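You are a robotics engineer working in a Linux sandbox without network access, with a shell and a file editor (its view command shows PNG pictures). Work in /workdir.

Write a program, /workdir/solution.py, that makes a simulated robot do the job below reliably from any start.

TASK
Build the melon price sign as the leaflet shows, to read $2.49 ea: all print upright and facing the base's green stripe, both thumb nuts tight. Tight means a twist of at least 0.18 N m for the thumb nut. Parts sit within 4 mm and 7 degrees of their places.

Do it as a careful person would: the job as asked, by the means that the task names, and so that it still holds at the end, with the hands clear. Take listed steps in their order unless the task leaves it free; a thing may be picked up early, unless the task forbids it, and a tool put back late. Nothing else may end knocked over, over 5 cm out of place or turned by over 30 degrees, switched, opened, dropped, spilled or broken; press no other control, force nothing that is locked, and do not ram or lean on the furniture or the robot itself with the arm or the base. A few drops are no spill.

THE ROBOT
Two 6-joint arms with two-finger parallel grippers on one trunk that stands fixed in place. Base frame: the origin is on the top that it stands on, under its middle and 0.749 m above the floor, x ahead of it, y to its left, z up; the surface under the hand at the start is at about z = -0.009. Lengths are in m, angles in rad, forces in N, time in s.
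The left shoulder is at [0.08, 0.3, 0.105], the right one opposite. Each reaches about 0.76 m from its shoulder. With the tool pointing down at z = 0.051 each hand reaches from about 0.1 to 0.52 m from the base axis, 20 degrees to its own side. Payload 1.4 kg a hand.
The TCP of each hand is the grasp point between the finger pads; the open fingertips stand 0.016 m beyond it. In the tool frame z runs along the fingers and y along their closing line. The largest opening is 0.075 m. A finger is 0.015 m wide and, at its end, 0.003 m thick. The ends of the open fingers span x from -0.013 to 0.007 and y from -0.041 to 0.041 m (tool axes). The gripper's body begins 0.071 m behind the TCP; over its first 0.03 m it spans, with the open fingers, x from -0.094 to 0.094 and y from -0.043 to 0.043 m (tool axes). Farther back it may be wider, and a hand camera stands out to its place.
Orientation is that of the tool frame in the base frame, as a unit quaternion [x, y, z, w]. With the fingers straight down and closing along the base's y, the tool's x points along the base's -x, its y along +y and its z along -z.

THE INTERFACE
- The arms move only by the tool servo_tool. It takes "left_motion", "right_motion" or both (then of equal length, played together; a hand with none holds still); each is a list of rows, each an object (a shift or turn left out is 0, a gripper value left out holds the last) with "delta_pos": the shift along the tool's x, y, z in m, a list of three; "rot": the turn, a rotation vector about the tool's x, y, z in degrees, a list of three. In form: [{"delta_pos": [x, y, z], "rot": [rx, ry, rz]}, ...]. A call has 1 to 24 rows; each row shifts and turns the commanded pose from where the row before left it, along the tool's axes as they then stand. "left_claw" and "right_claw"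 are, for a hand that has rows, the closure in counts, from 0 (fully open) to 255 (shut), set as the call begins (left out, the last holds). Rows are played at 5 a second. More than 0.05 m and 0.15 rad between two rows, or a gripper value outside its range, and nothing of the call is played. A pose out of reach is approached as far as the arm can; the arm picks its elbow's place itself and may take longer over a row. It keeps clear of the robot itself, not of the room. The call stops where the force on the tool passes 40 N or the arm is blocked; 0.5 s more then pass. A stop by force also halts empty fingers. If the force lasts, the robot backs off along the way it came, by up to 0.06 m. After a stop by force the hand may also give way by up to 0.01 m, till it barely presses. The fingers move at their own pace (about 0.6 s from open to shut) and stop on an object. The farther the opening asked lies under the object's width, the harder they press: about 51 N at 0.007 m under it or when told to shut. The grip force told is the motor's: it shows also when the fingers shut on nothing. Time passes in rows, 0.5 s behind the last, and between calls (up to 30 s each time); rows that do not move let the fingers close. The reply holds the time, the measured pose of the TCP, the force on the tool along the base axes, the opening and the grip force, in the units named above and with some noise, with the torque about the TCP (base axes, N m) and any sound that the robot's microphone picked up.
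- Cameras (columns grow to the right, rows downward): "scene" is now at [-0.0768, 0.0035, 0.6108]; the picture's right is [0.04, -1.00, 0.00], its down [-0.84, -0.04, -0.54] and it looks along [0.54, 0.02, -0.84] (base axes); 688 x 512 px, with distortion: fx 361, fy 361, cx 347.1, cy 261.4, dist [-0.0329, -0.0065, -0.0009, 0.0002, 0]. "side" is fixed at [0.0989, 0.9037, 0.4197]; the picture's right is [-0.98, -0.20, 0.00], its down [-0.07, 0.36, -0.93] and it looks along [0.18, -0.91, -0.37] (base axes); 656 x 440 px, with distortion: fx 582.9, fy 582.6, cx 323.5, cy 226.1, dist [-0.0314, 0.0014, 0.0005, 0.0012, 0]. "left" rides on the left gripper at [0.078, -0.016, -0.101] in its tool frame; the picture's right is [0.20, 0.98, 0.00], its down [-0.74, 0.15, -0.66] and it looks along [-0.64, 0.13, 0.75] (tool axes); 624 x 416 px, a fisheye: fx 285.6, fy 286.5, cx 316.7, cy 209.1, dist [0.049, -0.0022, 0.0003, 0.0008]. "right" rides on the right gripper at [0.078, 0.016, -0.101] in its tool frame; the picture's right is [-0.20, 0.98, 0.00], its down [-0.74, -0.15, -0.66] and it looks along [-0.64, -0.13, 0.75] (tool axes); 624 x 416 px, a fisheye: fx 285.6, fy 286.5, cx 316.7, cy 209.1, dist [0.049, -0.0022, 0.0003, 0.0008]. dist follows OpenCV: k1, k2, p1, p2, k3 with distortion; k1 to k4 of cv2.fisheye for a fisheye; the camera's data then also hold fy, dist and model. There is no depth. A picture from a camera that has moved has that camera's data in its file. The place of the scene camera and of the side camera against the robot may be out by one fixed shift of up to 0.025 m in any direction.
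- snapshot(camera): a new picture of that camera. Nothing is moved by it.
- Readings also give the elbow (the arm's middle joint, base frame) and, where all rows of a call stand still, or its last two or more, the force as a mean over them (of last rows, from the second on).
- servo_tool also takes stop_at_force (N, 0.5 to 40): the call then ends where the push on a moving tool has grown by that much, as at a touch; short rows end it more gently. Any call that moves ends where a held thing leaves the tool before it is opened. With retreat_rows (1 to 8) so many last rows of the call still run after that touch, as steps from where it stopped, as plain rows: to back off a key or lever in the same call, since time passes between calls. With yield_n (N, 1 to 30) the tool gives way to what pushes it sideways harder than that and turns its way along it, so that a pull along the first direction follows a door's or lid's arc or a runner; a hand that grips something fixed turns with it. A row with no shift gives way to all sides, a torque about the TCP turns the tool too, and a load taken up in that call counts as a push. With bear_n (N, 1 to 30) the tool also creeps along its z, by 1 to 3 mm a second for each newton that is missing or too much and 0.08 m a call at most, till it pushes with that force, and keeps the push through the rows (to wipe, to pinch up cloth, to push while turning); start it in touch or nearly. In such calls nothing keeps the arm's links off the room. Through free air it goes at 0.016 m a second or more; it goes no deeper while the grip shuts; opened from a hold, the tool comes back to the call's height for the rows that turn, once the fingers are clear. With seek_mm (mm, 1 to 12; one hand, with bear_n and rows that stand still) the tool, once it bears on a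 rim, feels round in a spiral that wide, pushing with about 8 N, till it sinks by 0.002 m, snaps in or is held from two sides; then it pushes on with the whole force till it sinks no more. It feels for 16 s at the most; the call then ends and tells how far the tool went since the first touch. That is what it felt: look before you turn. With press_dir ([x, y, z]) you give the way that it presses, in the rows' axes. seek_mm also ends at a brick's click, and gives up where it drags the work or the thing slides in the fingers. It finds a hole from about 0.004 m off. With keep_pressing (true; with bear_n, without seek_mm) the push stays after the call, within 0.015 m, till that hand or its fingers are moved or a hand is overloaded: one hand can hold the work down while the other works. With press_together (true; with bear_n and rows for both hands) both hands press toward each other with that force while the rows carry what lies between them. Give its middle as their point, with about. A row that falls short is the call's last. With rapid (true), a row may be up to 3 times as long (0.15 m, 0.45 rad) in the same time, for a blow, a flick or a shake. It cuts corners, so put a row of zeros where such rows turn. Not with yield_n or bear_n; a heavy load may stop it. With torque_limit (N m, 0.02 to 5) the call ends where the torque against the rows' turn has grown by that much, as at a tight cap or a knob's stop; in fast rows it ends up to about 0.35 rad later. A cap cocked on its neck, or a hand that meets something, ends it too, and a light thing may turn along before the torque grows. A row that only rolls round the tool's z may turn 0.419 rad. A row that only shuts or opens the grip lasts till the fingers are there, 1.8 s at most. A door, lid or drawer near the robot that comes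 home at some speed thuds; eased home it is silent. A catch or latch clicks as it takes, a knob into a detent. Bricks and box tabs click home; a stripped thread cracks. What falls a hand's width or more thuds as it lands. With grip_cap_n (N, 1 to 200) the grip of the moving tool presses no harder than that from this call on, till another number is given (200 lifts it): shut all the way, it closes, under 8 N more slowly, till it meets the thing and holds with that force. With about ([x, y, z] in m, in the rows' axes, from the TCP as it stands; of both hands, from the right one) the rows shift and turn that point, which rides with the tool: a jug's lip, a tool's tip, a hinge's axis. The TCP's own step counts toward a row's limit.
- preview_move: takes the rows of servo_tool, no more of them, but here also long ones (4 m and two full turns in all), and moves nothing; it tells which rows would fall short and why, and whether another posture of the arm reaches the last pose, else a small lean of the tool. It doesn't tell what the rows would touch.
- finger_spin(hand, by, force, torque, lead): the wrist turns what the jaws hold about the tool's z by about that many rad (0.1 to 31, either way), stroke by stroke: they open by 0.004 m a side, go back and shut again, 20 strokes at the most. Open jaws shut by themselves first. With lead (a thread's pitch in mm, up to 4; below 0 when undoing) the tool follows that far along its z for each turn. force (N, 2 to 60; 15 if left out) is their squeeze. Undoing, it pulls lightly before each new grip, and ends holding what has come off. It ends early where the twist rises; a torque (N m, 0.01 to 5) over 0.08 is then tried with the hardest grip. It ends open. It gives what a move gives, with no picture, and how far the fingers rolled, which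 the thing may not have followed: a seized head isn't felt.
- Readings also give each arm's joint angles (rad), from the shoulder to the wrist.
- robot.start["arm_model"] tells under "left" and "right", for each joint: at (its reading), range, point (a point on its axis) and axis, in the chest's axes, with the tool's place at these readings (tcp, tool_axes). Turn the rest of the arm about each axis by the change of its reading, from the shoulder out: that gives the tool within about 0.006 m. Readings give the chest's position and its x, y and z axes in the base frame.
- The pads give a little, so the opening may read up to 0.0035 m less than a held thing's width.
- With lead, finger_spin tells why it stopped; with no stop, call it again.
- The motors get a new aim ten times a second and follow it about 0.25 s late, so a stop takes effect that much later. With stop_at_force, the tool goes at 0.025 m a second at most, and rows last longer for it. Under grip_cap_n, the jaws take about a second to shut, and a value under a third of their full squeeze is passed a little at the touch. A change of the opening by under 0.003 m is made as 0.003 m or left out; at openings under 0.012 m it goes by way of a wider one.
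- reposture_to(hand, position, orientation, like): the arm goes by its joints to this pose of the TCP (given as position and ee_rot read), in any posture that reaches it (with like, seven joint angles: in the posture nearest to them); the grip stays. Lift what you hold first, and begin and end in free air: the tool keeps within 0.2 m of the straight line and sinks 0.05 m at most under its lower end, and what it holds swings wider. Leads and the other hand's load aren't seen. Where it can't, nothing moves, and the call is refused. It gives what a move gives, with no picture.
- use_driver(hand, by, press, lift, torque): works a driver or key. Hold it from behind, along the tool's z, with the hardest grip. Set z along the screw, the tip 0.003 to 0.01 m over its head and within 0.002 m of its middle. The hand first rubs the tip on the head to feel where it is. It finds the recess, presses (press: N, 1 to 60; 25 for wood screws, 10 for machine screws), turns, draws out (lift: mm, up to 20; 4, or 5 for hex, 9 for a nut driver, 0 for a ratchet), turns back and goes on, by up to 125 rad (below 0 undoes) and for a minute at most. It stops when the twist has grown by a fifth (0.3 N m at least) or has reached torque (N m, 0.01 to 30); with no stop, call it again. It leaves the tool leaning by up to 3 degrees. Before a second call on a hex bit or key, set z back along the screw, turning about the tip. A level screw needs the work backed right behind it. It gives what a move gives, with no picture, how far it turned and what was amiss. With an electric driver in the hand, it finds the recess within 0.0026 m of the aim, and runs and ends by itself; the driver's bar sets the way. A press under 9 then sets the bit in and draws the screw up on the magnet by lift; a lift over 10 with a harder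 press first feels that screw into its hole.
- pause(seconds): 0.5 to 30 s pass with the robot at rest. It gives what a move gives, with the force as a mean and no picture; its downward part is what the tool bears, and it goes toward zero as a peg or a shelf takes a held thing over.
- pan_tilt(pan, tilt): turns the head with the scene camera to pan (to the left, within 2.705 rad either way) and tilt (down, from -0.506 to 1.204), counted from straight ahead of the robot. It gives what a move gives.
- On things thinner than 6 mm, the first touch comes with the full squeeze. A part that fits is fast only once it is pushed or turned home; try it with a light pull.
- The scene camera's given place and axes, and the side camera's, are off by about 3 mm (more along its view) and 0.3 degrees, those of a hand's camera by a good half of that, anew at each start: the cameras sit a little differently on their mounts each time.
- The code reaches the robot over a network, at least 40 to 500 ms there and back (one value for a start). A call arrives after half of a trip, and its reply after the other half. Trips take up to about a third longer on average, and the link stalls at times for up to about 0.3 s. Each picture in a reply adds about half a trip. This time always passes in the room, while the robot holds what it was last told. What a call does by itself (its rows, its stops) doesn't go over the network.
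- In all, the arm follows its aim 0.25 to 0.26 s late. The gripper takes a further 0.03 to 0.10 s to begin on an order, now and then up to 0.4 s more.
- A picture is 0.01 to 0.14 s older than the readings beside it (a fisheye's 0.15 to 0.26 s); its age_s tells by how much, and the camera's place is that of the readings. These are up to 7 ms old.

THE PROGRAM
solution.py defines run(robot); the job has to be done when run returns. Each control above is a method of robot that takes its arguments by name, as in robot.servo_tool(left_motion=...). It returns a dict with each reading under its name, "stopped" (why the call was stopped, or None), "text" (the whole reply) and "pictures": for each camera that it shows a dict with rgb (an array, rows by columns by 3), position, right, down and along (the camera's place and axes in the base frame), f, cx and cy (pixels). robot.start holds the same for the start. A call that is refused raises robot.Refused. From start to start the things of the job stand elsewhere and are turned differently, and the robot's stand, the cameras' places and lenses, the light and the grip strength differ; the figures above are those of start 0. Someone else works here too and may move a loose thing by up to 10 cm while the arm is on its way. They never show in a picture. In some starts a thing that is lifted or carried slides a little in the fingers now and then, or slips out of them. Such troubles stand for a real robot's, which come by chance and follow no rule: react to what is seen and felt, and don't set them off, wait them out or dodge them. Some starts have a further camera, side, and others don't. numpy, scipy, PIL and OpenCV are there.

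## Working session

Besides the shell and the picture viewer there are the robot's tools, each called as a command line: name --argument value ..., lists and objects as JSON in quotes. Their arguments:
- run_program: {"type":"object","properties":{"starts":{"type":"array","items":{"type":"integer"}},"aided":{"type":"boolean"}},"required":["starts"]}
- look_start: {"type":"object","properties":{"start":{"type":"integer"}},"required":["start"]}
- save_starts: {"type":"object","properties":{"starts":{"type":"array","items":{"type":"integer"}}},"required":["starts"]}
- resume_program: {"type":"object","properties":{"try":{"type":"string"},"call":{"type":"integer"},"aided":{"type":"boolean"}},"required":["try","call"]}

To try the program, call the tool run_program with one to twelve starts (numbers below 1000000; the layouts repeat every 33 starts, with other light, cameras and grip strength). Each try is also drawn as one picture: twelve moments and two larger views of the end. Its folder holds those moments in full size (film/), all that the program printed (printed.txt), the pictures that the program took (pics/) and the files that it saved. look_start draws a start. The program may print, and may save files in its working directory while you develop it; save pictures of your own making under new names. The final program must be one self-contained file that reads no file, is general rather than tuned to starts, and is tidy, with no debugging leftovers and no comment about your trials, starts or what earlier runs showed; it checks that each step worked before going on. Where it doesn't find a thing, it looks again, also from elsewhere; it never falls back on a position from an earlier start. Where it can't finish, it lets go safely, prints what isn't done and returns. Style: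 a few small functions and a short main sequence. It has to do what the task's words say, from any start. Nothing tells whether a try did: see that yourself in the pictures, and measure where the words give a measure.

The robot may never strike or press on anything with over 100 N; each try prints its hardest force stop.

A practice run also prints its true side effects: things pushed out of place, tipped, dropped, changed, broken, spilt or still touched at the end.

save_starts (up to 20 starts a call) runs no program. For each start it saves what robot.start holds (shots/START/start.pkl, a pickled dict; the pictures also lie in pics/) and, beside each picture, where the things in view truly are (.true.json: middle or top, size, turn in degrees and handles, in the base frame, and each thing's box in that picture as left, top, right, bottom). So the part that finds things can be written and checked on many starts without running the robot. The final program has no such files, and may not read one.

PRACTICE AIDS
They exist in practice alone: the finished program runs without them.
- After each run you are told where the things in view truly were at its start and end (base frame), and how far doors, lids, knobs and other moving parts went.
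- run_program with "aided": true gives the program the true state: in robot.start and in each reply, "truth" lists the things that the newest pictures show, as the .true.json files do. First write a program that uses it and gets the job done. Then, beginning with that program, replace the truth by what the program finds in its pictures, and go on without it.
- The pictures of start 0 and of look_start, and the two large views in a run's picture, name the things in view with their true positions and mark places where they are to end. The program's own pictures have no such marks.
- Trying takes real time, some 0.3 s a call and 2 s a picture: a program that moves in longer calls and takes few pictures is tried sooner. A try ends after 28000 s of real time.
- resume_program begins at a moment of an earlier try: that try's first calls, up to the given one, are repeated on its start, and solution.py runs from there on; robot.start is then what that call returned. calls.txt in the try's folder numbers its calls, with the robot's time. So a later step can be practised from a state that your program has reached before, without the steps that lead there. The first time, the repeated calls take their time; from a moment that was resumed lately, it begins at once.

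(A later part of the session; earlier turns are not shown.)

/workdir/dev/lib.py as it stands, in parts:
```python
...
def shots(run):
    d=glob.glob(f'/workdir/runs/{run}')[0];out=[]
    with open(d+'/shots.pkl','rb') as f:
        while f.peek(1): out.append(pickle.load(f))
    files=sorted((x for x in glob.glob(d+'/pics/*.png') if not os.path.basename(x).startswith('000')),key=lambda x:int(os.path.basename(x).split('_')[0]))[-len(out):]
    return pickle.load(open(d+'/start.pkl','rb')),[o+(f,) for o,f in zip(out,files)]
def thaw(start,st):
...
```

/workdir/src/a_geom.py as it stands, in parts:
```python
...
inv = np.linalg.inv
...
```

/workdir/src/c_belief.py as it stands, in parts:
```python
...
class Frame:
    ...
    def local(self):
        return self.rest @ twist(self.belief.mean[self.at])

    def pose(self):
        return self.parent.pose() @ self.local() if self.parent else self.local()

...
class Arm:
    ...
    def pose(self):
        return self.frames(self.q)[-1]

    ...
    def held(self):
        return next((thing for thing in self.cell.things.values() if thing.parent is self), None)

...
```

run_program --starts '[145,146,147,148,149,150,152,153,154,158,159,160]'

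```text
start 145: the program ran to its end; ended at 3394 s after 2218 calls; force stops 0; side effects: none; picture: runs/029_start145/film.png
truly, at the start (base frame, m): sign base middle [0.415, -0.235, 0.005], turned -143.0 degrees; nine tile middle [0.111, -0.041, 0.033], turned -45.0 degrees; dollar tile middle [0.149, -0.079, 0.033], turned -45.0 degrees; two tile middle [0.225, -0.156, 0.033], turned -45.0 degrees; each tile middle [0.199, -0.03, 0.065], turned -45.0 degrees; four tile middle [0.237, -0.068, 0.065], turned -45.0 degrees; grooved post middle [0.175, 0.168, 0.081], turned -39.0 degrees; grooved post middle [0.221, 0.13, 0.081], turned -39.0 degrees; origin strip middle [0.351, -0.51, 0.002], turned -29.0 degrees; name panel middle [0.528, -0.408, 0.02], turned -65.0 degrees; cross bar middle [0.61, -0.389, -0.001], turned -53.0 degrees; melon topper middle [0.34, 0.035, 0.03], turned -39.0 degrees; star topper middle [0.276, 0.086, 0.041], turned -39.0 degrees; thumb nut middle [0.71, -0.317, 0.0], turned 8.0 degrees; thumb nut middle [0.289, -0.21, 0.0], turned 20.0 degrees; panel holder middle [0.505, -0.419, 0.0], turned -65.0 degrees
truly, at the end (base frame, m): sign base middle [0.415, -0.235, 0.005], turned -143.0 degrees; nine tile middle [0.382, -0.26, 0.039], turned -143.0 degrees; dollar tile middle [0.481, -0.185, 0.039], turned -143.0 degrees; two tile middle [0.447, -0.21, 0.039], turned -143.0 degrees; each tile middle [0.35, -0.284, 0.039], turned -143.0 degrees; four tile middle [0.415, -0.234, 0.039], turned -143.0 degrees; grooved post middle [0.507, -0.165, 0.081], turned -144.0 degrees; grooved post middle [0.322, -0.305, 0.081], turned 36.0 degrees; origin strip middle [0.415, -0.234, 0.083], turned -143.0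 degrees; name panel middle [0.416, -0.234, 0.115], turned -143.0 degrees; cross bar middle [0.416, -0.235, 0.146], turned 37.0 degrees; melon topper middle [0.452, -0.207, 0.165], turned -143.0 degrees; star topper middle [0.38, -0.26, 0.176], turned -143.0 degrees; thumb nut middle [0.32, -0.306, 0.159], turned 15.0 degrees; thumb nut middle [0.51, -0.163, 0.159], turned -20.0 degrees; three tile middle [0.275, -0.107, 0.065], turned -45.0 degrees
The sign is built.

start 146: the program ran to its end; ended at 4969 s after 3191 calls; force stops 0; side effects: none; picture: runs/029_start146/film.png
truly, at the start (base frame, m): sign base middle [0.213, -0.231, 0.008], turned 74.0 degrees; nine tile middle [0.142, 0.154, 0.036], turned -70.0 degrees; dollar tile middle [0.16, 0.103, 0.036], turned -70.0 degrees; two tile middle [0.197, 0.001, 0.036], turned -70.0 degrees; each tile middle [0.226, 0.127, 0.068], turned -70.0 degrees; four tile middle [0.244, 0.076, 0.068], turned -70.0 degrees; grooved post middle [0.419, 0.146, 0.084], turned -89.0 degrees; grooved post middle [0.42, 0.086, 0.084], turned -89.0 degrees; origin strip middle [0.461, -0.357, 0.005], turned 101.0 degrees; name panel middle [0.245, -0.514, 0.024], turned -87.0 degrees; cross bar middle [0.477, -0.616, 0.002], turned 123.0 degrees; melon topper middle [0.422, -0.066, 0.033], turned -89.0 degrees; star topper middle [0.421, 0.016, 0.045], turned -89.0 degrees; thumb nut middle [0.402, -0.36, 0.004], turned 94.0 degrees; thumb nut middle [0.506, -0.038, 0.004], turned 21.0 degrees; five tile middle [0.208, 0.178, 0.068], turned -70.0 degrees
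truly, at the end (base frame, m): sign base middle [0.214, -0.231, 0.008], turned 74.0 degrees; nine tile middle [0.225, -0.192, 0.042], turned 74.0 degrees; dollar tile middle [0.192, -0.31, 0.042], turned 74.0 degrees; two tile middle [0.203, -0.27, 0.042], turned 74.0 degrees; each tile middle [0.235, -0.152, 0.042], turned 74.0 degrees; four tile middle [0.214, -0.231, 0.042], turned 74.0 degrees; grooved post middle [0.246, -0.12, 0.084], turned -106.0 degrees; grooved post middle [0.184, -0.343, 0.084], turned 74.0 degrees; origin strip middle [0.215, -0.231, 0.086], turned 74.0 degrees; name panel middle [0.216, -0.232, 0.119], turned 74.0 degrees; cross bar middle [0.216, -0.232, 0.149], turned -105.0 degrees; melon topper middle [0.205, -0.276, 0.168], turned 75.0 degrees; star topper middle [0.23, -0.19, 0.18], turned 75.0 degrees; thumb nut middle [0.248, -0.117, 0.163], turned -137.0 degrees; thumb nut middle [0.185, -0.346, 0.163], turned -22.0 degrees; five tile middle [0.207, 0.178, 0.068], turned -70.0 degrees
cross bar: stopped in row 10 (right hand): the held thing left the tool; the commanded pose is now the measured one
melon topper: the melon topper does not go in
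melon topper: the melon topper sticks
melon topper: the melon topper does not go in
melon topper: the melon topper has shifted in the hand
melon topper: the melon topper does not go in
The sign is built.

start 147: the program ran to its end; ended at 3411 s after 2138 calls; force stops 0; side effects: none; picture: runs/029_start147/film.png
truly, at the start (base frame, m): sign base middle [0.304, -0.096, 0.002], turned -79.0 degrees; nine tile middle [0.214, 0.308, 0.03], turned -95.0 degrees; dollar tile middle [0.209, 0.254, 0.03], turned -95.0 degrees; two tile middle [0.2, 0.147, 0.03], turned -95.0 degrees; each tile middle [0.279, 0.248, 0.062], turned -95.0 degrees; four tile middle [0.274, 0.194, 0.062], turned -95.0 degrees; grooved post middle [0.365, 0.288, 0.078], turned -82.0 degrees; grooved post middle [0.374, 0.228, 0.078], turned -82.0 degrees; origin strip middle [0.626, -0.345, -0.001], turned 82.0 degrees; name panel middle [0.38, -0.395, 0.018], turned -74.0 degrees; cross bar middle [0.167, -0.214, -0.004], turned -88.0 degrees; melon topper middle [0.395, 0.078, 0.027], turned -82.0 degrees; star topper middle [0.384, 0.159, 0.039], turned -82.0 degrees; thumb nut middle [0.247, 0.072, -0.002], turned -156.0 degrees; thumb nut middle [0.128, 0.018, -0.002], turned 86.0 degrees; five tile middle [0.284, 0.302, 0.062], turned -95.0 degrees
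truly, at the end (base frame, m): sign base middle [0.306, -0.097, 0.002], turned -78.0 degrees; nine tile middle [0.316, -0.145, 0.04], turned -78.0 degrees; dollar tile middle [0.239, -0.165, -0.007], turned 173.0 degrees; two tile middle [0.299, -0.065, 0.04], turned -78.0 degrees; each tile middle [0.326, -0.185, 0.04], turned -78.0 degrees; four tile middle [0.308, -0.105, 0.04], turned -77.0 degrees; grooved post middle [0.293, -0.357, 0.013], turned 109.0 degrees; grooved post middle [0.164, -0.151, 0.003], turned -64.0 degrees; origin strip middle [0.226, -0.249, -0.002], turned -56.0 degrees; name panel middle [0.191, -0.271, -0.002], turned -60.0 degrees; cross bar middle [0.156, -0.283, 0.002], turned 116.0 degrees; melon topper middle [0.395, 0.078, 0.027], turned -82.0 degrees; star topper middle [0.383, 0.159, 0.039], turned -82.0 degrees; thumb nut middle [0.148, -0.102, -0.002], turned -48.0 degrees; thumb nut middle [0.092, -0.182, 0.003], turned 116.0 degrees; five tile middle [0.284, 0.302, 0.062], turned -95.0 degrees
origin strip: the right arm is held back
nut 2: the nut 2 cannot be lined up
nut 2: no room to put down the nut 2
nut 2: no room to put down the nut 2
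nut 2: the base is not where it was
nut 2: the base is not where it was
nut 2: the base is not where it was
nut 2: the base is not where it was
nut 2: the base is not where it was
nut 2: the base is not where it was
nut 2: the base is not where it was
Not done (the base is not where it was): nut 2, star topper, melon topper

start 148: the program ran to its end; ended at 2826 s after 1942 calls; force stops 0; side effects: none; picture: runs/029_start148/film.png
truly, at the start (base frame, m): sign base middle [0.279, -0.222, 0.003], turned -87.0 degrees; nine tile middle [0.092, 0.137, 0.031], turned -69.0 degrees; dollar tile middle [0.11, 0.086, 0.031], turned -69.0 degrees; two tile middle [0.148, -0.015, 0.031], turned -69.0 degrees; each tile middle [0.176, 0.111, 0.063], turned -69.0 degrees; four tile middle [0.195, 0.06, 0.063], turned -69.0 degrees; grooved post middle [0.381, 0.171, 0.079], turned -82.0 degrees; grooved post middle [0.39, 0.112, 0.079], turned -82.0 degrees; origin strip middle [0.219, -0.525, 0.008], turned -113.0 degrees; name panel middle [0.265, -0.544, 0.018], turned -113.0 degrees; cross bar middle [0.433, -0.637, -0.003], turned -98.0 degrees; melon topper middle [0.412, -0.038, 0.028], turned -82.0 degrees; star topper middle [0.4, 0.043, 0.039], turned -82.0 degrees; thumb nut middle [0.19, -0.362, -0.002], turned -127.0 degrees; thumb nut middle [0.154, -0.217, -0.002], turned 132.0 degrees; leaflet middle [0.605, -0.284, 0.123], turned -92.0 degrees
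truly, at the end (base frame, m): sign base middle [0.279, -0.222, 0.003], turned -87.0 degrees; nine tile middle [0.281, -0.263, 0.037], turned -88.0 degrees; dollar tile middle [0.275, -0.14, 0.037], turned -88.0 degrees; two tile middle [0.277, -0.181, 0.037], turned -88.0 degrees; each tile middle [0.283, -0.304, 0.037], turned -87.0 degrees; four tile middle [0.279, -0.222, 0.037], turned -87.0 degrees; grooved post middle [0.273, -0.106, 0.079], turned -88.0 degrees; grooved post middle [0.284, -0.338, 0.079], turned 92.0 degrees; origin strip middle [0.279, -0.222, 0.081], turned -87.0 degrees; name panel middle [0.279, -0.222, 0.113], turned -87.0 degrees; cross bar middle [0.28, -0.221, 0.144], turned 93.0 degrees; melon topper middle [0.277, -0.176, 0.163], turned -87.0 degrees; star topper middle [0.282, -0.266, 0.174], turned -86.0 degrees; thumb nut middle [0.273, -0.103, 0.157], turned -22.0 degrees; thumb nut middle [0.284, -0.341, 0.157], turned 142.0 degrees; five tile middle [0.157, 0.161, 0.063], turned -69.0 degrees
star topper: the star topper sticks
The sign is built.

start 149: the program ran to its end; ended at 2736 s after 2130 calls; force stops 0; side effects: none; picture: runs/029_start149/film.png
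truly, at the start (base frame, m): sign base middle [0.252, -0.051, 0.01], turned 85.0 degrees; nine tile middle [0.235, 0.316, 0.038], turned -95.0 degrees; dollar tile middle [0.23, 0.262, 0.038], turned -95.0 degrees; two tile middle [0.22, 0.154, 0.038], turned -95.0 degrees; each tile middle [0.299, 0.255, 0.07], turned -95.0 degrees; four tile middle [0.294, 0.201, 0.07], turned -95.0 degrees; grooved post middle [0.463, 0.272, 0.086], turned -98.0 degrees; grooved post middle [0.454, 0.213, 0.086], turned -98.0 degrees; origin strip middle [0.281, -0.249, 0.007], turned 171.0 degrees; name panel middle [0.239, -0.422, 0.026], turned -120.0 degrees; cross bar middle [0.509, -0.421, 0.004], turned -171.0 degrees; melon topper middle [0.431, 0.062, 0.035], turned -98.0 degrees; star topper middle [0.444, 0.144, 0.047], turned -98.0 degrees; thumb nut middle [0.373, -0.086, 0.006], turned 53.0 degrees; thumb nut middle [0.336, -0.321, 0.006], turned -52.0 degrees; five tile middle [0.305, 0.309, 0.07], turned -95.0 degrees
truly, at the end (base frame, m): sign base middle [0.168, -0.039, 0.01], turned 75.0 degrees; nine tile middle [0.179, 0.0, 0.044], turned 75.0 degrees; dollar tile middle [0.147, -0.118, 0.044], turned 75.0 degrees; two tile middle [0.157, -0.079, 0.044], turned 75.0 degrees; each tile middle [0.189, 0.04, 0.044], turned 75.0 degrees; four tile middle [0.168, -0.04, 0.044], turned 75.0 degrees; grooved post middle [0.139, -0.151, 0.086], turned 75.0 degrees; grooved post middle [0.198, 0.072, 0.086], turned -105.0 degrees; origin strip middle [0.168, -0.04, 0.088], turned 75.0 degrees; name panel middle [0.168, -0.04, 0.121], turned 75.0 degrees; cross bar middle [0.168, -0.04, 0.151], turned -104.0 degrees; melon topper middle [0.157, -0.083,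 0.17], turned 76.0 degrees; star topper middle [0.179, 0.004, 0.182], turned 76.0 degrees; thumb nut middle [0.138, -0.154, 0.165], turned -16.0 degrees; thumb nut middle [0.198, 0.075, 0.165], turned -55.0 degrees; five tile middle [0.304, 0.309, 0.07], turned -95.0 degrees
tile $: the base is not where it was
The sign is built.

start 150: the program ran to its end; ended at 3172 s after 2091 calls; force stops 0; side effects: none; picture: runs/029_start150/film.png
truly, at the start (base frame, m): sign base middle [0.27, 0.171, 0.011], turned 60.0 degrees; nine tile middle [0.151, 0.538, 0.039], turned -63.0 degrees; dollar tile middle [0.175, 0.49, 0.039], turned -63.0 degrees; two tile middle [0.223, 0.393, 0.039], turned -63.0 degrees; each tile middle [0.237, 0.521, 0.071], turned -63.0 degrees; four tile middle [0.261, 0.473, 0.071], turned -63.0 degrees; grooved post middle [0.52, 0.456, 0.087], turned -111.0 degrees; grooved post middle [0.498, 0.4, 0.087], turned -111.0 degrees; origin strip middle [0.427, -0.228, 0.008], turned 79.0 degrees; name panel middle [0.194, -0.149, 0.026], turned -102.0 degrees; cross bar middle [0.325, -0.158, 0.005], turned -111.0 degrees; melon topper middle [0.442, 0.258, 0.036], turned -111.0 degrees; star topper middle [0.472, 0.335, 0.047], turned -111.0 degrees; thumb nut middle [0.438, 0.1, 0.006], turned 38.0 degrees; thumb nut middle [0.456, 0.006, 0.006], turned -65.0 degrees; five tile middle [0.21, 0.568, 0.071], turned -63.0 degrees
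truly, at the end (base frame, m): sign base middle [0.27, 0.171, 0.011], turned 60.0 degrees; nine tile middle [0.291, 0.206, 0.045], turned 59.0 degrees; dollar tile middle [0.229, 0.1, 0.045], turned 60.0 degrees; two tile middle [0.249, 0.135, 0.045], turned 60.0 degrees; each tile middle [0.311, 0.241, 0.045], turned 60.0 degrees; four tile middle [0.27, 0.17, 0.045], turned 60.0 degrees; grooved post middle [0.329, 0.271, 0.087], turned -121.0 degrees; grooved post middle [0.212, 0.071, 0.087], turned 60.0 degrees; origin strip middle [0.27, 0.171, 0.089], turned 60.0 degrees; name panel middle [0.27, 0.171, 0.121], turned 60.0 degrees; cross bar middle [0.27, 0.172, 0.152], turned -120.0 degrees; melon topper middle [0.248, 0.133, 0.171], turned 60.0 degrees; star topper middle [0.293, 0.211, 0.182], turned 60.0 degrees; thumb nut middle [0.33, 0.273, 0.165], turned -15.0 degrees; thumb nut middle [0.21, 0.068, 0.165], turned -18.0 degrees; three tile middle [0.286, 0.425, 0.071], turned -63.0 degrees
nut 1: stopped in row 5 (right hand): the held thing left the tool; the commanded pose is now the measured one
The sign is built.

start 152: the program ran to its end; ended at 3378 s after 2024 calls; force stops 0; side effects: none; picture: runs/029_start152/film.png
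truly, at the start (base frame, m): sign base middle [0.283, -0.147, 0.01], turned -104.0 degrees; nine tile middle [0.186, 0.253, 0.038], turned -77.0 degrees; dollar tile middle [0.198, 0.2, 0.038], turned -77.0 degrees; two tile middle [0.222, 0.095, 0.038], turned -77.0 degrees; each tile middle [0.266, 0.215, 0.07], turned -77.0 degrees; four tile middle [0.278, 0.163, 0.07], turned -77.0 degrees; grooved post middle [0.435, 0.218, 0.086], turned -88.0 degrees; grooved post middle [0.436, 0.158, 0.086], turned -88.0 degrees; origin strip middle [0.439, -0.346, 0.007], turned 104.0 degrees; name panel middle [0.249, -0.504, 0.026], turned -108.0 degrees; cross bar middle [0.354, -0.509, 0.004], turned -95.0 degrees; melon topper middle [0.441, 0.006, 0.035], turned -88.0 degrees; star topper middle [0.439, 0.088, 0.047], turned -88.0 degrees; thumb nut middle [0.148, -0.057, 0.006], turned -63.0 degrees; thumb nut middle [0.139, -0.201, 0.006], turned -176.0 degrees; five tile middle [0.254, 0.268, 0.07], turned -77.0 degrees
truly, at the end (base frame, m): sign base middle [0.283, -0.147, 0.01], turned -104.0 degrees; nine tile middle [0.273, -0.186, 0.044], turned -104.0 degrees; dollar tile middle [0.302, -0.067, 0.044], turned -104.0 degrees; two tile middle [0.293, -0.107, 0.044], turned -104.0 degrees; each tile middle [0.264, -0.226, 0.044], turned -104.0 degrees; four tile middle [0.283, -0.146, 0.044], turned -104.0 degrees; grooved post middle [0.256, -0.259, 0.086], turned 76.0 degrees; grooved post middle [0.31, -0.034, 0.086], turned -104.0 degrees; origin strip middle [0.283, -0.146, 0.088], turned -104.0 degrees; name panel middle [0.283, -0.146, 0.121], turned -104.0 degrees; cross bar middle [0.283, -0.146, 0.151], turned 77.0 degrees; melon topper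 middle [0.293, -0.102, 0.17], turned -103.0 degrees; star topper middle [0.274, -0.19, 0.182], turned -103.0 degrees; thumb nut middle [0.311, -0.031, 0.165], turned -94.0 degrees; thumb nut middle [0.255, -0.262, 0.165], turned 39.0 degrees; five tile middle [0.254, 0.268, 0.07], turned -77.0 degrees
The sign is built.

start 153: the program ran to its end; ended at 2565 s after 1836 calls; force stops 0; side effects: none; picture: runs/029_start153/film.png
truly, at the start (base frame, m): sign base middle [0.286, -0.206, 0.009], turned -92.0 degrees; nine tile middle [0.127, 0.151, 0.037], turned -65.0 degrees; dollar tile middle [0.15, 0.102, 0.037], turned -65.0 degrees; two tile middle [0.195, 0.004, 0.037], turned -65.0 degrees; each tile middle [0.213, 0.131, 0.069], turned -65.0 degrees; four tile middle [0.236, 0.082, 0.069], turned -65.0 degrees; grooved post middle [0.477, 0.106, 0.085], turned -89.0 degrees; grooved post middle [0.477, 0.046, 0.085], turned -89.0 degrees; origin strip middle [0.129, -0.489, 0.014], turned -113.0 degrees; name panel middle [0.175, -0.509, 0.024], turned -113.0 degrees; cross bar middle [0.417, -0.536, 0.003], turned 53.0 degrees; melon topper middle [0.479, -0.106, 0.034], turned -89.0 degrees; star topper middle [0.478, -0.024, 0.045], turned -89.0 degrees; thumb nut middle [0.397, -0.17, 0.004], turned -38.0 degrees; thumb nut middle [0.186, -0.179, 0.004], turned -166.0 degrees; five tile middle [0.191, 0.18, 0.069], turned -65.0 degrees
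truly, at the end (base frame, m): sign base middle [0.286, -0.206, 0.009], turned -92.0 degrees; nine tile middle [0.284, -0.246, 0.043], turned -92.0 degrees; dollar tile middle [0.288, -0.123, 0.043], turned -92.0 degrees; two tile middle [0.287, -0.164, 0.043], turned -92.0 degrees; each tile middle [0.283, -0.287, 0.043], turned -92.0 degrees; four tile middle [0.286, -0.205, 0.043], turned -92.0 degrees; grooved post middle [0.289, -0.09, 0.085], turned -93.0 degrees; grooved post middle [0.282, -0.322, 0.085], turned 87.0 degrees; origin strip middle [0.285, -0.205, 0.087], turned -92.0 degrees; name panel middle [0.285, -0.205, 0.119], turned -92.0 degrees; cross bar middle [0.285, -0.204, 0.15], turned -91.0 degrees; melon topper middle [0.286, -0.16, 0.169], turned -91.0 degrees; star topper middle [0.282, -0.249, 0.18], turned -91.0 degrees; thumb nut middle [0.282, -0.325, 0.163], turned -5.0 degrees; thumb nut middle [0.289, -0.087, 0.163], turned -134.0 degrees; five tile middle [0.191, 0.18, 0.069], turned -65.0 degrees
The sign is built.

start 154: the program ran to its end; ended at 2828 s after 2055 calls; force stops 0; side effects: none; picture: runs/029_start154/film.png
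truly, at the start (base frame, m): sign base middle [0.328, -0.122, 0.011], turned -178.0 degrees; nine tile middle [0.176, 0.191, 0.039], turned -100.0 degrees; dollar tile middle [0.167, 0.138, 0.039], turned -100.0 degrees; two tile middle [0.148, 0.032, 0.039], turned -100.0 degrees; each tile middle [0.236, 0.126, 0.071], turned -100.0 degrees; four tile middle [0.226, 0.073, 0.071], turned -100.0 degrees; grooved post middle [0.364, 0.188, 0.087], turned -79.0 degrees; grooved post middle [0.376, 0.129, 0.087], turned -79.0 degrees; origin strip middle [0.471, -0.364, 0.008], turned 90.0 degrees; name panel middle [0.234, -0.402, 0.027], turned -111.0 degrees; cross bar middle [0.336, -0.377, 0.005], turned 99.0 degrees; melon topper middle [0.406, -0.02, 0.036], turned -79.0 degrees; star topper middle [0.39, 0.06, 0.048], turned -79.0 degrees; thumb nut middle [0.264, -0.259, 0.007], turned -157.0 degrees; thumb nut middle [0.205, -0.256, 0.007], turned -33.0 degrees; five tile middle [0.245, 0.179, 0.071], turned -100.0 degrees
truly, at the end (base frame, m): sign base middle [0.328, -0.122, 0.011], turned -178.0 degrees; nine tile middle [0.286, -0.123, 0.045], turned -178.0 degrees; dollar tile middle [0.41, -0.119, 0.045], turned -178.0 degrees; two tile middle [0.369, -0.121, 0.045], turned -178.0 degrees; each tile middle [0.246, -0.125, 0.045], turned -178.0 degrees; four tile middle [0.328, -0.122, 0.045], turned -178.0 degrees; grooved post middle [0.212, -0.127, 0.087], turned 1.0 degrees; grooved post middle [0.443, -0.118, 0.087], turned -178.0 degrees; origin strip middle [0.328, -0.123, 0.089], turned -178.0 degrees; name panel middle [0.328, -0.123, 0.122], turned -178.0 degrees; cross bar middle [0.328, -0.125, 0.152], turned -178.0 degrees;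 melon topper middle [0.373, -0.123, 0.171], turned -178.0 degrees; star topper middle [0.283, -0.126, 0.183], turned -178.0 degrees; thumb nut middle [0.446, -0.119, 0.166], turned 119.0 degrees; thumb nut middle [0.209, -0.128, 0.166], turned 42.0 degrees; five tile middle [0.245, 0.179, 0.071], turned -100.0 degrees
tile 9: the tile 9 is not between the fingers
post 2: no free way for the left arm
The sign is built.

start 158: the program ran to its end; ended at 2235 s after 1737 calls; force stops 0; side effects: none; picture: runs/029_start158/film.png
truly, at the start (base frame, m): sign base middle [0.308, 0.0, 0.01], turned -90.0 degrees; nine tile middle [0.239, 0.406, 0.038], turned -104.0 degrees; dollar tile middle [0.225, 0.354, 0.038], turned -104.0 degrees; two tile middle [0.199, 0.249, 0.038], turned -104.0 degrees; each tile middle [0.293, 0.337, 0.07], turned -104.0 degrees; four tile middle [0.28, 0.285, 0.07], turned -104.0 degrees; grooved post middle [0.469, 0.302, 0.086], turned -90.0 degrees; grooved post middle [0.468, 0.242, 0.086], turned -90.0 degrees; origin strip middle [0.509, -0.227, 0.007], turned 76.0 degrees; name panel middle [0.308, -0.289, 0.025], turned -80.0 degrees; cross bar middle [0.426, -0.292, 0.004], turned -87.0 degrees; melon topper middle [0.467, 0.09, 0.035], turned -90.0 degrees; star topper middle [0.468, 0.172, 0.046], turned -90.0 degrees; thumb nut middle [0.101, 0.041, 0.005], turned 7.0 degrees; thumb nut middle [0.16, 0.049, 0.005], turned -133.0 degrees; five tile middle [0.306, 0.389, 0.07], turned -104.0 degrees
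truly, at the end (base frame, m): sign base middle [0.308, 0.0, 0.01], turned -90.0 degrees; nine tile middle [0.307, -0.041, 0.044], turned -90.0 degrees; dollar tile middle [0.308, 0.082, 0.044], turned -90.0 degrees; two tile middle [0.308, 0.041, 0.044], turned -90.0 degrees; each tile middle [0.309, -0.082, 0.044], turned -90.0 degrees; four tile middle [0.308, 0.0, 0.044], turned -91.0 degrees; grooved post middle [0.307, -0.116, 0.086], turned 90.0 degrees; grooved post middle [0.308, 0.116, 0.086], turned -92.0 degrees; origin strip middle [0.308, 0.001, 0.088], turned -90.0 degrees; name panel middle [0.307, 0.0, 0.12], turned -90.0 degrees; cross bar middle [0.307, 0.001, 0.151], turned 90.0 degrees; melon topper middle [0.467, 0.09, 0.035], turned -90.0 degrees; star topper middle [0.468, 0.172, 0.046], turned -90.0 degrees; thumb nut middle [0.101, 0.041, 0.005], turned 7.0 degrees; thumb nut middle [0.308, 0.119, 0.164], turned -91.0 degrees; five tile middle [0.306, 0.389, 0.07], turned -104.0 degrees
nut 1: stopped in row 4 (left hand): the held thing left the tool; the commanded pose is now the measured one
nut 2: no grasp for the nut 2
nut 2: no grasp for the nut 2
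nut 2: no grasp for the nut 2
nut 2: no grasp for the nut 2
nut 2: no grasp for the nut 2
nut 2: no grasp for the nut 2
nut 2: no grasp for the nut 2
nut 2: no grasp for the nut 2
nut 2: no grasp for the nut 2
nut 2: no grasp for the nut 2
Not done (no grasp for the nut 2): nut 2, melon topper, star topper

start 159: the program ran to its end; ended at 2665 s after 2146 calls; force stops 0; side effects: none; picture: runs/029_start159/film.png
truly, at the start (base frame, m): sign base middle [0.232, -0.215, 0.009], turned 86.0 degrees; nine tile middle [0.163, 0.167, 0.037], turned -68.0 degrees; dollar tile middle [0.183, 0.117, 0.037], turned -68.0 degrees; two tile middle [0.223, 0.017, 0.037], turned -68.0 degrees; each tile middle [0.248, 0.143, 0.069], turned -68.0 degrees; four tile middle [0.268, 0.093, 0.069], turned -68.0 degrees; grooved post middle [0.448, 0.098, 0.085], turned -83.0 degrees; grooved post middle [0.456, 0.039, 0.085], turned -83.0 degrees; origin strip middle [0.061, -0.528, 0.006], turned 91.0 degrees; name panel middle [0.27, -0.509, 0.025], turned -97.0 degrees; cross bar middle [0.363, -0.596, 0.003], turned -88.0 degrees; melon topper middle [0.475, -0.112, 0.034], turned -83.0 degrees; star topper middle [0.464, -0.031, 0.046], turned -83.0 degrees; thumb nut middle [0.379, -0.178, 0.005], turned 42.0 degrees; thumb nut middle [0.351, -0.069, 0.005], turned -17.0 degrees; five tile middle [0.228, 0.193, 0.069], turned -68.0 degrees
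truly, at the end (base frame, m): sign base middle [0.232, -0.215, 0.009], turned 86.0 degrees; nine tile middle [0.235, -0.174, 0.043], turned 86.0 degrees; dollar tile middle [0.226, -0.296, 0.043], turned 86.0 degrees; two tile middle [0.229, -0.255, 0.043], turned 86.0 degrees; each tile middle [0.238, -0.133, 0.043], turned 86.0 degrees; four tile middle [0.232, -0.214, 0.043], turned 85.0 degrees; grooved post middle [0.24, -0.099, 0.085], turned -94.0 degrees; grooved post middle [0.224, -0.33, 0.085], turned 86.0 degrees; origin strip middle [0.232, -0.214, 0.087], turned 86.0 degrees; name panel middle [0.232, -0.215, 0.12], turned 86.0 degrees; cross bar middle [0.231, -0.214, 0.15], turned 86.0 degrees; melon topper middle [0.228, -0.259, 0.169], turned 86.0 degrees; star topper middle [0.234, -0.17, 0.181], turned 86.0 degrees; thumb nut middle [0.224, -0.333, 0.163], turned -85.0 degrees; thumb nut middle [0.241, -0.097, 0.164], turned -67.0 degrees; five tile middle [0.227, 0.193, 0.069], turned -68.0 degrees
The sign is built.

start 160: the program ran to its end; ended at 2861 s after 2047 calls; force stops 0; side effects: none; picture: runs/029_start160/film.png
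truly, at the start (base frame, m): sign base middle [0.394, 0.098, 0.012], turned -36.0 degrees; nine tile middle [0.291, 0.559, 0.04], turned -120.0 degrees; dollar tile middle [0.264, 0.512, 0.04], turned -120.0 degrees; two tile middle [0.209, 0.419, 0.04], turned -120.0 degrees; each tile middle [0.324, 0.477, 0.072], turned -120.0 degrees; four tile middle [0.297, 0.43, 0.072], turned -120.0 degrees; grooved post middle [0.463, 0.493, 0.088], turned -78.0 degrees; grooved post middle [0.476, 0.434, 0.088], turned -78.0 degrees; origin strip middle [0.115, -0.075, 0.009], turned -79.0 degrees; name panel middle [0.315, -0.192, 0.027], turned -92.0 degrees; cross bar middle [0.477, -0.199, 0.006], turned -85.0 degrees; melon topper middle [0.507, 0.285, 0.037], turned -78.0 degrees; star topper middle [0.49, 0.365, 0.048], turned -78.0 degrees; thumb nut middle [0.162, 0.151, 0.007], turned 172.0 degrees; thumb nut middle [0.289, 0.308, 0.007], turned 140.0 degrees; seven tile middle [0.237, 0.466, 0.04], turned -120.0 degrees
truly, at the end (base frame, m): sign base middle [0.394, 0.098, 0.012], turned -36.0 degrees; nine tile middle [0.427, 0.074, 0.046], turned -36.0 degrees; dollar tile middle [0.328, 0.146, 0.046], turned -36.0 degrees; two tile middle [0.361, 0.122, 0.046], turned -36.0 degrees; each tile middle [0.46, 0.049, 0.046], turned -36.0 degrees; four tile middle [0.394, 0.098, 0.046], turned -36.0 degrees; grooved post middle [0.487, 0.029, 0.088], turned 143.0 degrees; grooved post middle [0.3, 0.167, 0.088], turned -37.0 degrees; origin strip middle [0.394, 0.097, 0.09], turned -36.0 degrees; name panel middle [0.394, 0.097, 0.122], turned -36.0 degrees; cross bar middle [0.393, 0.098, 0.153], turned -36.0 degrees; melon topper middle [0.357, 0.124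, 0.172], turned -35.0 degrees; star topper middle [0.43, 0.072, 0.183], turned -36.0 degrees; thumb nut middle [0.298, 0.168, 0.166], turned 149.0 degrees; thumb nut middle [0.49, 0.027, 0.166], turned 23.0 degrees; three tile middle [0.27, 0.384, 0.072], turned -120.0 degrees
The sign is built.
```

```bash
cd /workdir; cp -r src /tmp/src029; ./lk 029_start147 "PLAN nut 2" "base is not where" nut2 | tail -60
```

```text
2144 PLAN nut 2 call 1490 [('right', [0.0, 0.013], -45)] 4.37
436r 437r 438r 439r 2176 GRIP 24.90
440r 21/24 2182 PLAN nut 2 call 1513 [('right', [0.001, 0.01], -45)] 2.36
2192 moved nut 2 [13. 24.9 10. 26.5] [-10.8 -0.1 0.8 2.3 115.3 -2.1]
2192 moved nut 2 [13. 28.4 8.3 20.3] [13.4 0. 8.6 -3.2 8.3 0. ]
441r 17/20 2192 .. [-3.9 -2.5 29.7] [-3.9 -2.6 29.8] [-0.7, 2.4, 1.1]
442r 11/12 443l 1/7 2202 .. [-4.7 -3. 29.9] [-4.7 -3. 30.1] [1.4, 2.4, 0.9]
444r 15/20 2212 moved nut 2 [7.9 12.4 5.3 8.8] [-4.4 -0. 2.4 -1.6 51.3 0.5]
445l 6/8 2212 .. [3.9 4.4 12.5] [3.9 4.4 12.5] [0.8, 1.3, 1.0]
2212 STEP 0
2217 moved post 2 [10.7 24. 5.7 17.8] [-0.8 -0. -0.1 40.2 -3.3 -6.6]
446r 15/20 2219 moved base [28.8 92.5 26.3 87.6] [0.1 1.5 -0. -0. -0. 5.4]
447l 4/8 2219 .. [1.3 5.2 4.4] [1.3 5.2 4.4] [-2.5, 1.7, 3.6]
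448r 14/20 449l 3/7 2226 .. [1.2 2.8 4.4] [1.2 2.8 4.4] [-4.1, 2.8, 3.1]
450r 7/12 451l 2/5 2233 .. [1.3 2.4 4.5] [1.3 2.4 4.5] [-4.8, 4.2, 5.8]
452r 7/12 453l 2/5 2240 .. [1.2 2.4 4.4] [1.2 2.4 4.4] [-6.1, 0.8, 6.9]
1.00 454r 7/12 455l 3/5 2246 .. [1.7 3.1 4.3] [1.7 3.1 4.3] [-5.8, 2.0, 7.5]
-1.00 456r 7/12 457l 1/5 2251 .. [1. 2.9 4.2] [1. 2.9 4.2] [-7.3, 3.3, 9.9]
-3.00 2254 moved base [40.4 80.1 40.2 77. ] [1.5 3.3 0. -0. -0. -2.1]
458r 15/21 459l 2256 .. [1.2 2.5 4.4] [1.2 2.6 4.4] [-7.8, 2.6, 9.4]
460r 8/12 461l 2262 .. [1.3 2.6 4.5] [1.3 2.7 4.5] [-6.8, 1.8, 7.8]
462r 17/21 463l 2269 .. [1.2 2.5 4.5] [1.2 2.5 4.5] [-7.5, 1.0, 6.0]
464r 7/12 465l 2276 .. [1.7 2.8 4.6] [1.7 2.8 4.6] [-6.0, 3.9, 8.8]
2281 moved cross bar [18.3 41.1 16.6 39.5] [-2.4 2.7 -0.7 -20.2 1.1 -3.6]
466r 17/21 467l 2283 .. [1.6 2.5 4.5] [1.6 2.6 4.5] [-8.2, 1.9, 6.6]
1.00 468r 8/12 469l 2288 .. [0.9 2.5 4.4] [0.9 2.6 4.4] [-7.6, 3.1, 7.7]
-1.00 2291 moved cross bar [18.3 41.7 17.7 40.1] [-1.9 1. -0.5 -18.8 -1.7 3.1]
470r 15/21 471l 2293 .. [1.4 1.9 4.6] [1.4 1.9 4.5] [-6.2, 2.5, 10.6]
-3.00 472r 7/12 473l 2298 .. [0.9 2.3 4.4] [0.9 2.4 4.4] [-8.0, 2.4, 9.3]
2303 moved cross bar [25.8 41.2 18.2 40.2] [-1.8 4.3 0.2 -26.9 -2.4 7.7]
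474r 15/21 2305 moved post 2 [5.9 8.3 3.7 10.2] [0.4 0.9 -0. 41. -11.4 25.4]
475l 2305 .. [2.4 2.1 5.2] [2.4 2.1 5.1] [-6.8, 0.6, 6.4]
2310 moved base [53.2 85.5 46.4 86.7] [1.1 7.1 0. -0. -0. -2.9]
476r 7/12 2312 moved base [46.2 80.6 27.6 73.8] [-1.7 -5.2 0. -0. -0. 1.4]
477l 2312 .. [0.3 0.9 5. ] [0.3 1. 5. ] [-8.6, 2.6, 6.8]
478r 16/20 479l 2318 .. [1.1 1.8 4.5] [1.1 1.8 4.5] [-5.4, -0.3, 7.2]
2322 moved cross bar [25.8 41. 20.5 40.4] [-0.9 3.8 -0.3 -35.9 -1.8 9.6]
480r 7/12 2325 moved post 2 [6.3 8.2 3.9 10. ] [0.2 1. -0. 40.4 -21.5 17.6]
481l 2325 .. [4.8 1.3 5.1] [4.8 1.3 5.1] [-7.6, 2.8, 7.5]
2325 SETBACK the nut 2 cannot be lined up
482r 7/12 2334 heard: thud, thud
2336 PLAN nut 2 call 1650 [('right', [0.005, -0.001], -52), ('T', 0, '')] 2.26
no 483r 6/17 2341 PLAN nut 2 call 1653 [('right', [0.005, -0.001], -52), ('T', 0, '')] 2.21
no 484r 8/20 2434 choose base 2 [88. 85.3 0. ]
2434 choose tile holder 3 [92. 92. 0.]
2434 choose post holder 7 [83.2 82.9 0. ]
2434 choose panel holder 3 [85.2 84.9 84. 0. ]
2434 choose leaflet 7 [77. 72.9 64. 0. ]
501l 7/14 502l 2476 choose nut 2 53 [182. 181.5 181.5 181.4 180.7 179.3]
2476 PLAN nut 2 call 1717 [('right', [0.001, 0.011], -12)] 2.27
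504r 23/27 2490 .. [0.7 -8.6 13.9] [0.7 -8.6 13.9] [-2.7, -0.8, -3.7]
2490 SETBACK the base is not where it was
```

View /workdir/runs/029_start147/film.png

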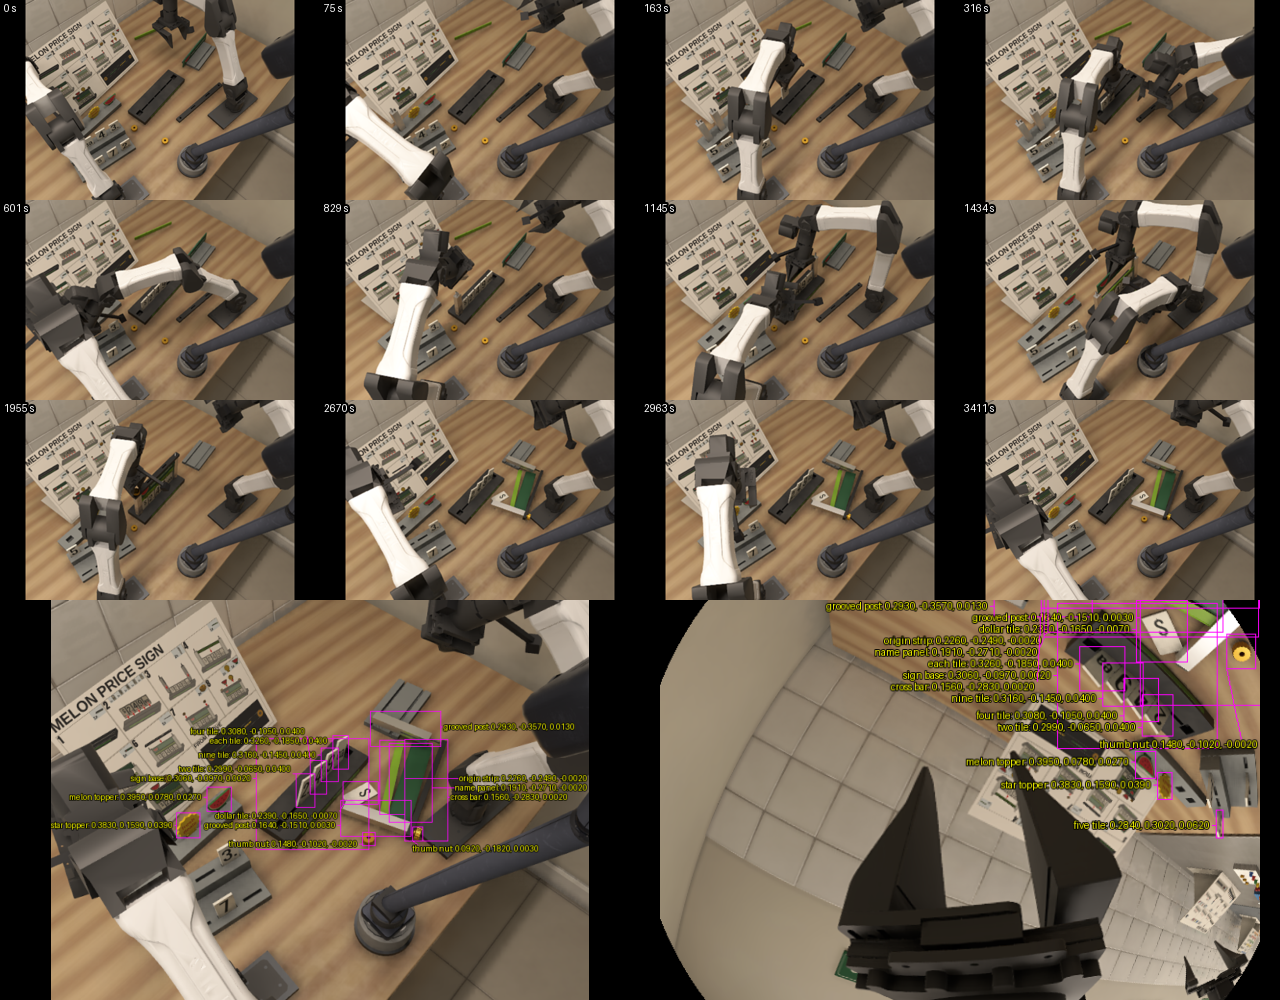

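```bash
cd /workdir/dev; cat show.py; python show.py 029_start147 1 3 440 441 442 443 444 445 480 481 482
```

```text
from lib import *
os.system('rm -f /workdir/view/g.png')
# show.py run k cols pics... ; k>2 crops round the tool
run,k,cols=sys.argv[1],int(sys.argv[2]),int(sys.argv[3]);start,S=shots(run);ims=[]
for a in sys.argv[4:]:
    n,*name=a.split(':');h,st,tr,f=S[int(n)-1];cell=thaw(start,st);p=photo_of(cell,h,f)
    if not os.environ.get('PRE'):
        p.match_all()
    im=overlay(p,k)
    if k>2:
        X=p.arm.pose()@[0,0,.035,1] if not name else cell.things[name[0]].pose()@[*(np.array(eval(name[1]))/1000 if len(name)>1 else (0,0,0)),1]
        u=p.pixels(X[None,:3])[0][0]*k;im=cv2.getRectSubPix(im,(560,480),(int(u[0])-.5,int(u[1])-.5))
    im=im[::-1,::-1].copy();cv2.putText(im,n+h[0],(5,20),0,.7,(255,0,0),2);ims.append(im)
save('g.png',mont(ims,cols))
```

View /workdir/view/g.png

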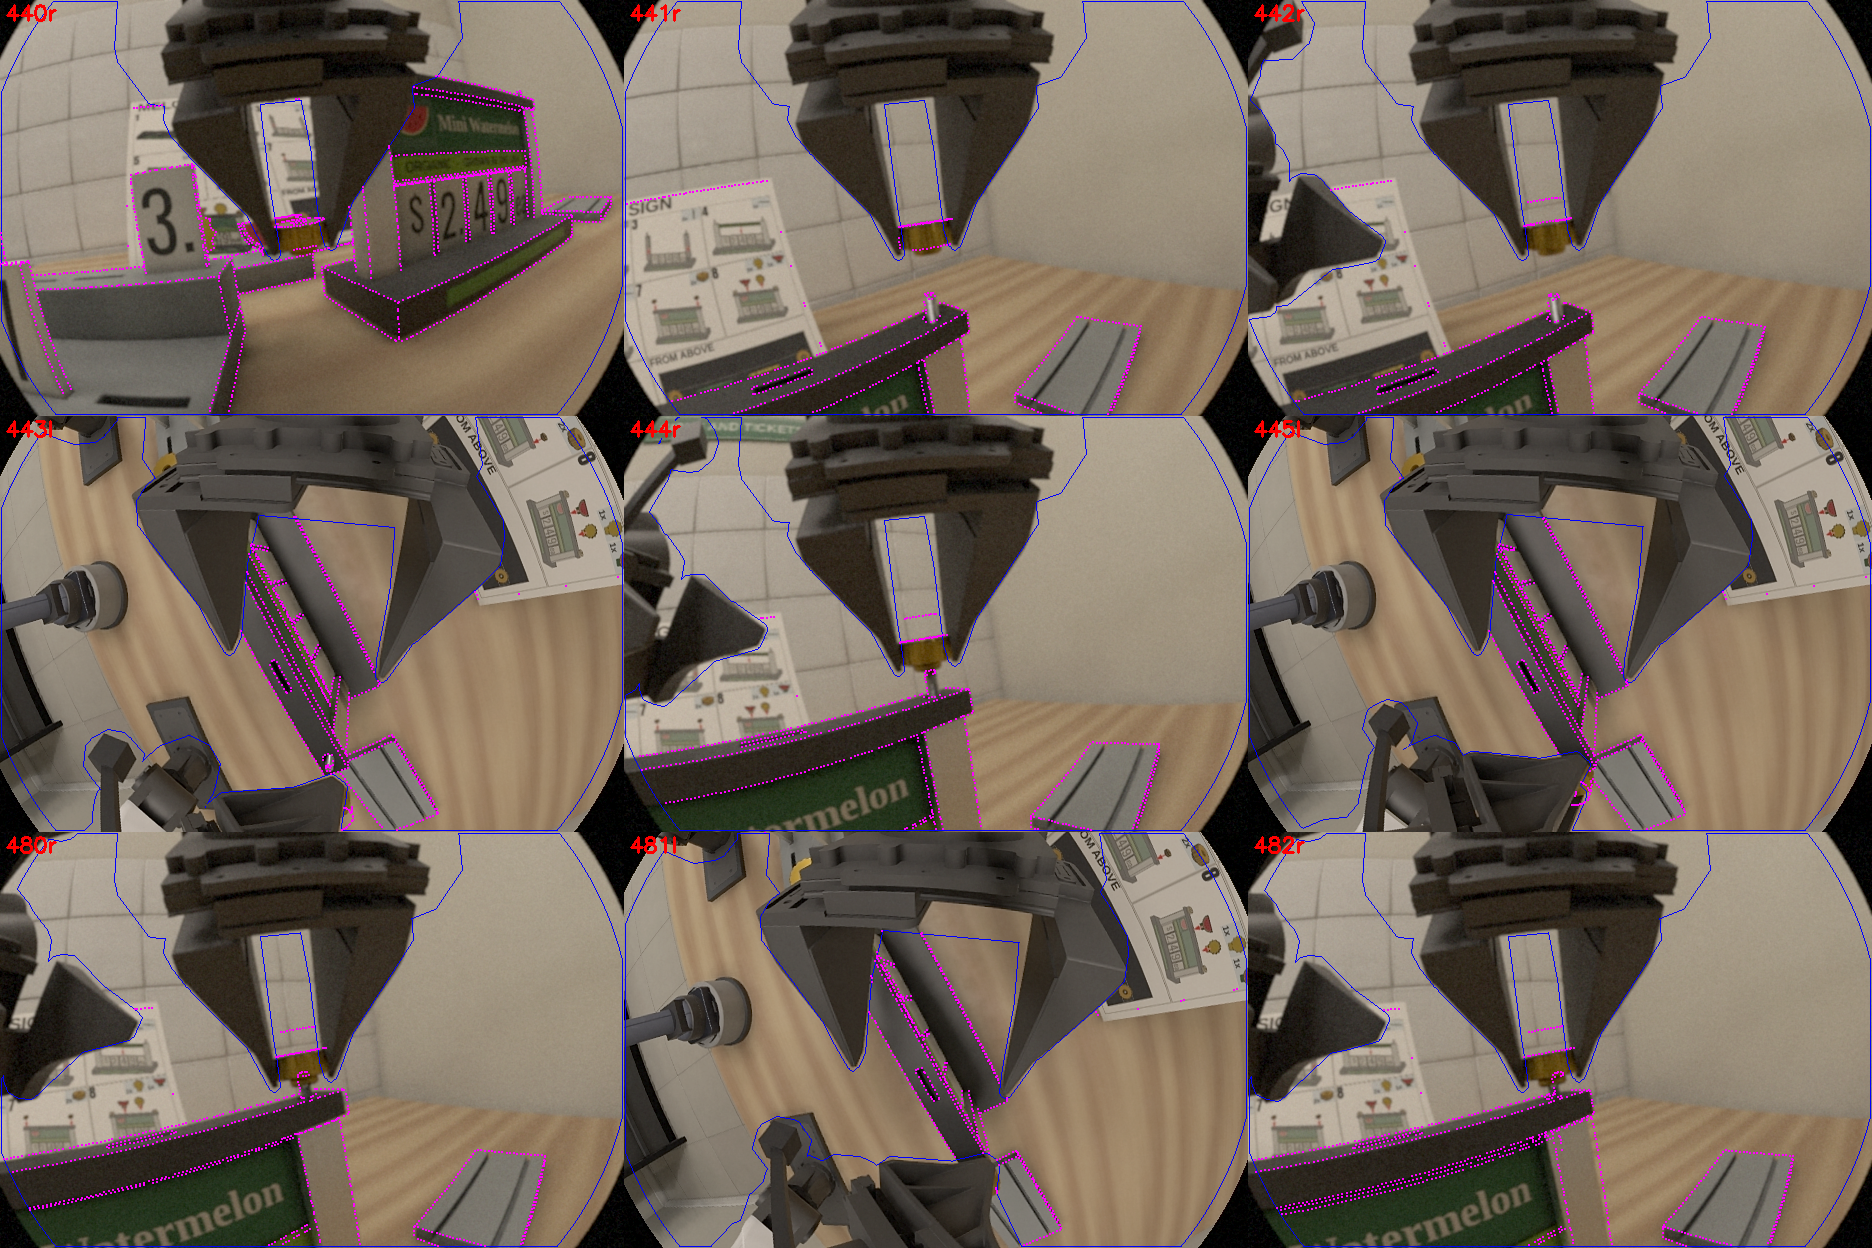

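```bash
cd /workdir/dev; PRE=1 python show.py 029_start147 5 4 440 441 442 446; cat > tz.py <<'E'
from lib import *
run,hand=sys.argv[1],int(sys.argv[2]=='r')
start,S=shots(run);B=None
for k in map(int,sys.argv[3:]):
    cell=thaw(start,S[k-1][1]); a=cell.arms[hand]
    if B is None: B=cell.things['base'].pose()
    print(k,1000*(inv(B)@a.pose())[:3,3], 'inhand',1000*a.held().local()[:3,3] if a.held() else '')
E
python tz.py 029_start147 r 440 441 442 444 446 448 450 452 456 460 464 468 472 476 480 482 483
```

```text
440 [-177.02  -29.73   71.79] inhand [ 7.42 -0.   16.03]
441 [120.62  -5.22 207.76] inhand [ 7.81  0.14 14.86]
442 [120.28  -4.56 208.39] inhand [-0.75  0.03 10.04]
444 [115.07  -7.91 187.67] inhand [-1.14  0.04 10.2 ]
446 [115.77  -2.7  181.29] inhand [1.07 0.01 4.82]
448 [116.41   2.28 181.51] inhand [ 1.76 -0.36  6.44]
450 [117.     3.42 181.44] inhand [ 1.71 -0.46  6.08]
452 [116.72   3.59 181.11] inhand [ 1.84 -0.48  6.04]
456 [116.66   4.76 181.3 ] inhand [ 2.33 -0.56  5.53]
460 [116.92   7.37 181.81] inhand [ 2.17 -0.62  5.25]
464 [116.89   8.86 181.87] inhand [ 2.06 -0.62  5.28]
468 [116.65   9.31 181.38] inhand [ 2.   -0.62  5.37]
472 [116.67  10.99 181.2 ] inhand [ 1.73 -0.62  5.47]
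476 [117.71  14.53 181.66] inhand [ 1.7  -0.62  5.52]
480 [117.65  15.23 180.93] inhand [ 1.69 -0.61  5.37]
482 [117.92  15.65 181.57] inhand [ 1.53 -0.61  5.55]
483 [ 187.7  -125.45  322.43] inhand [ 2.2  -0.6   4.74]
```

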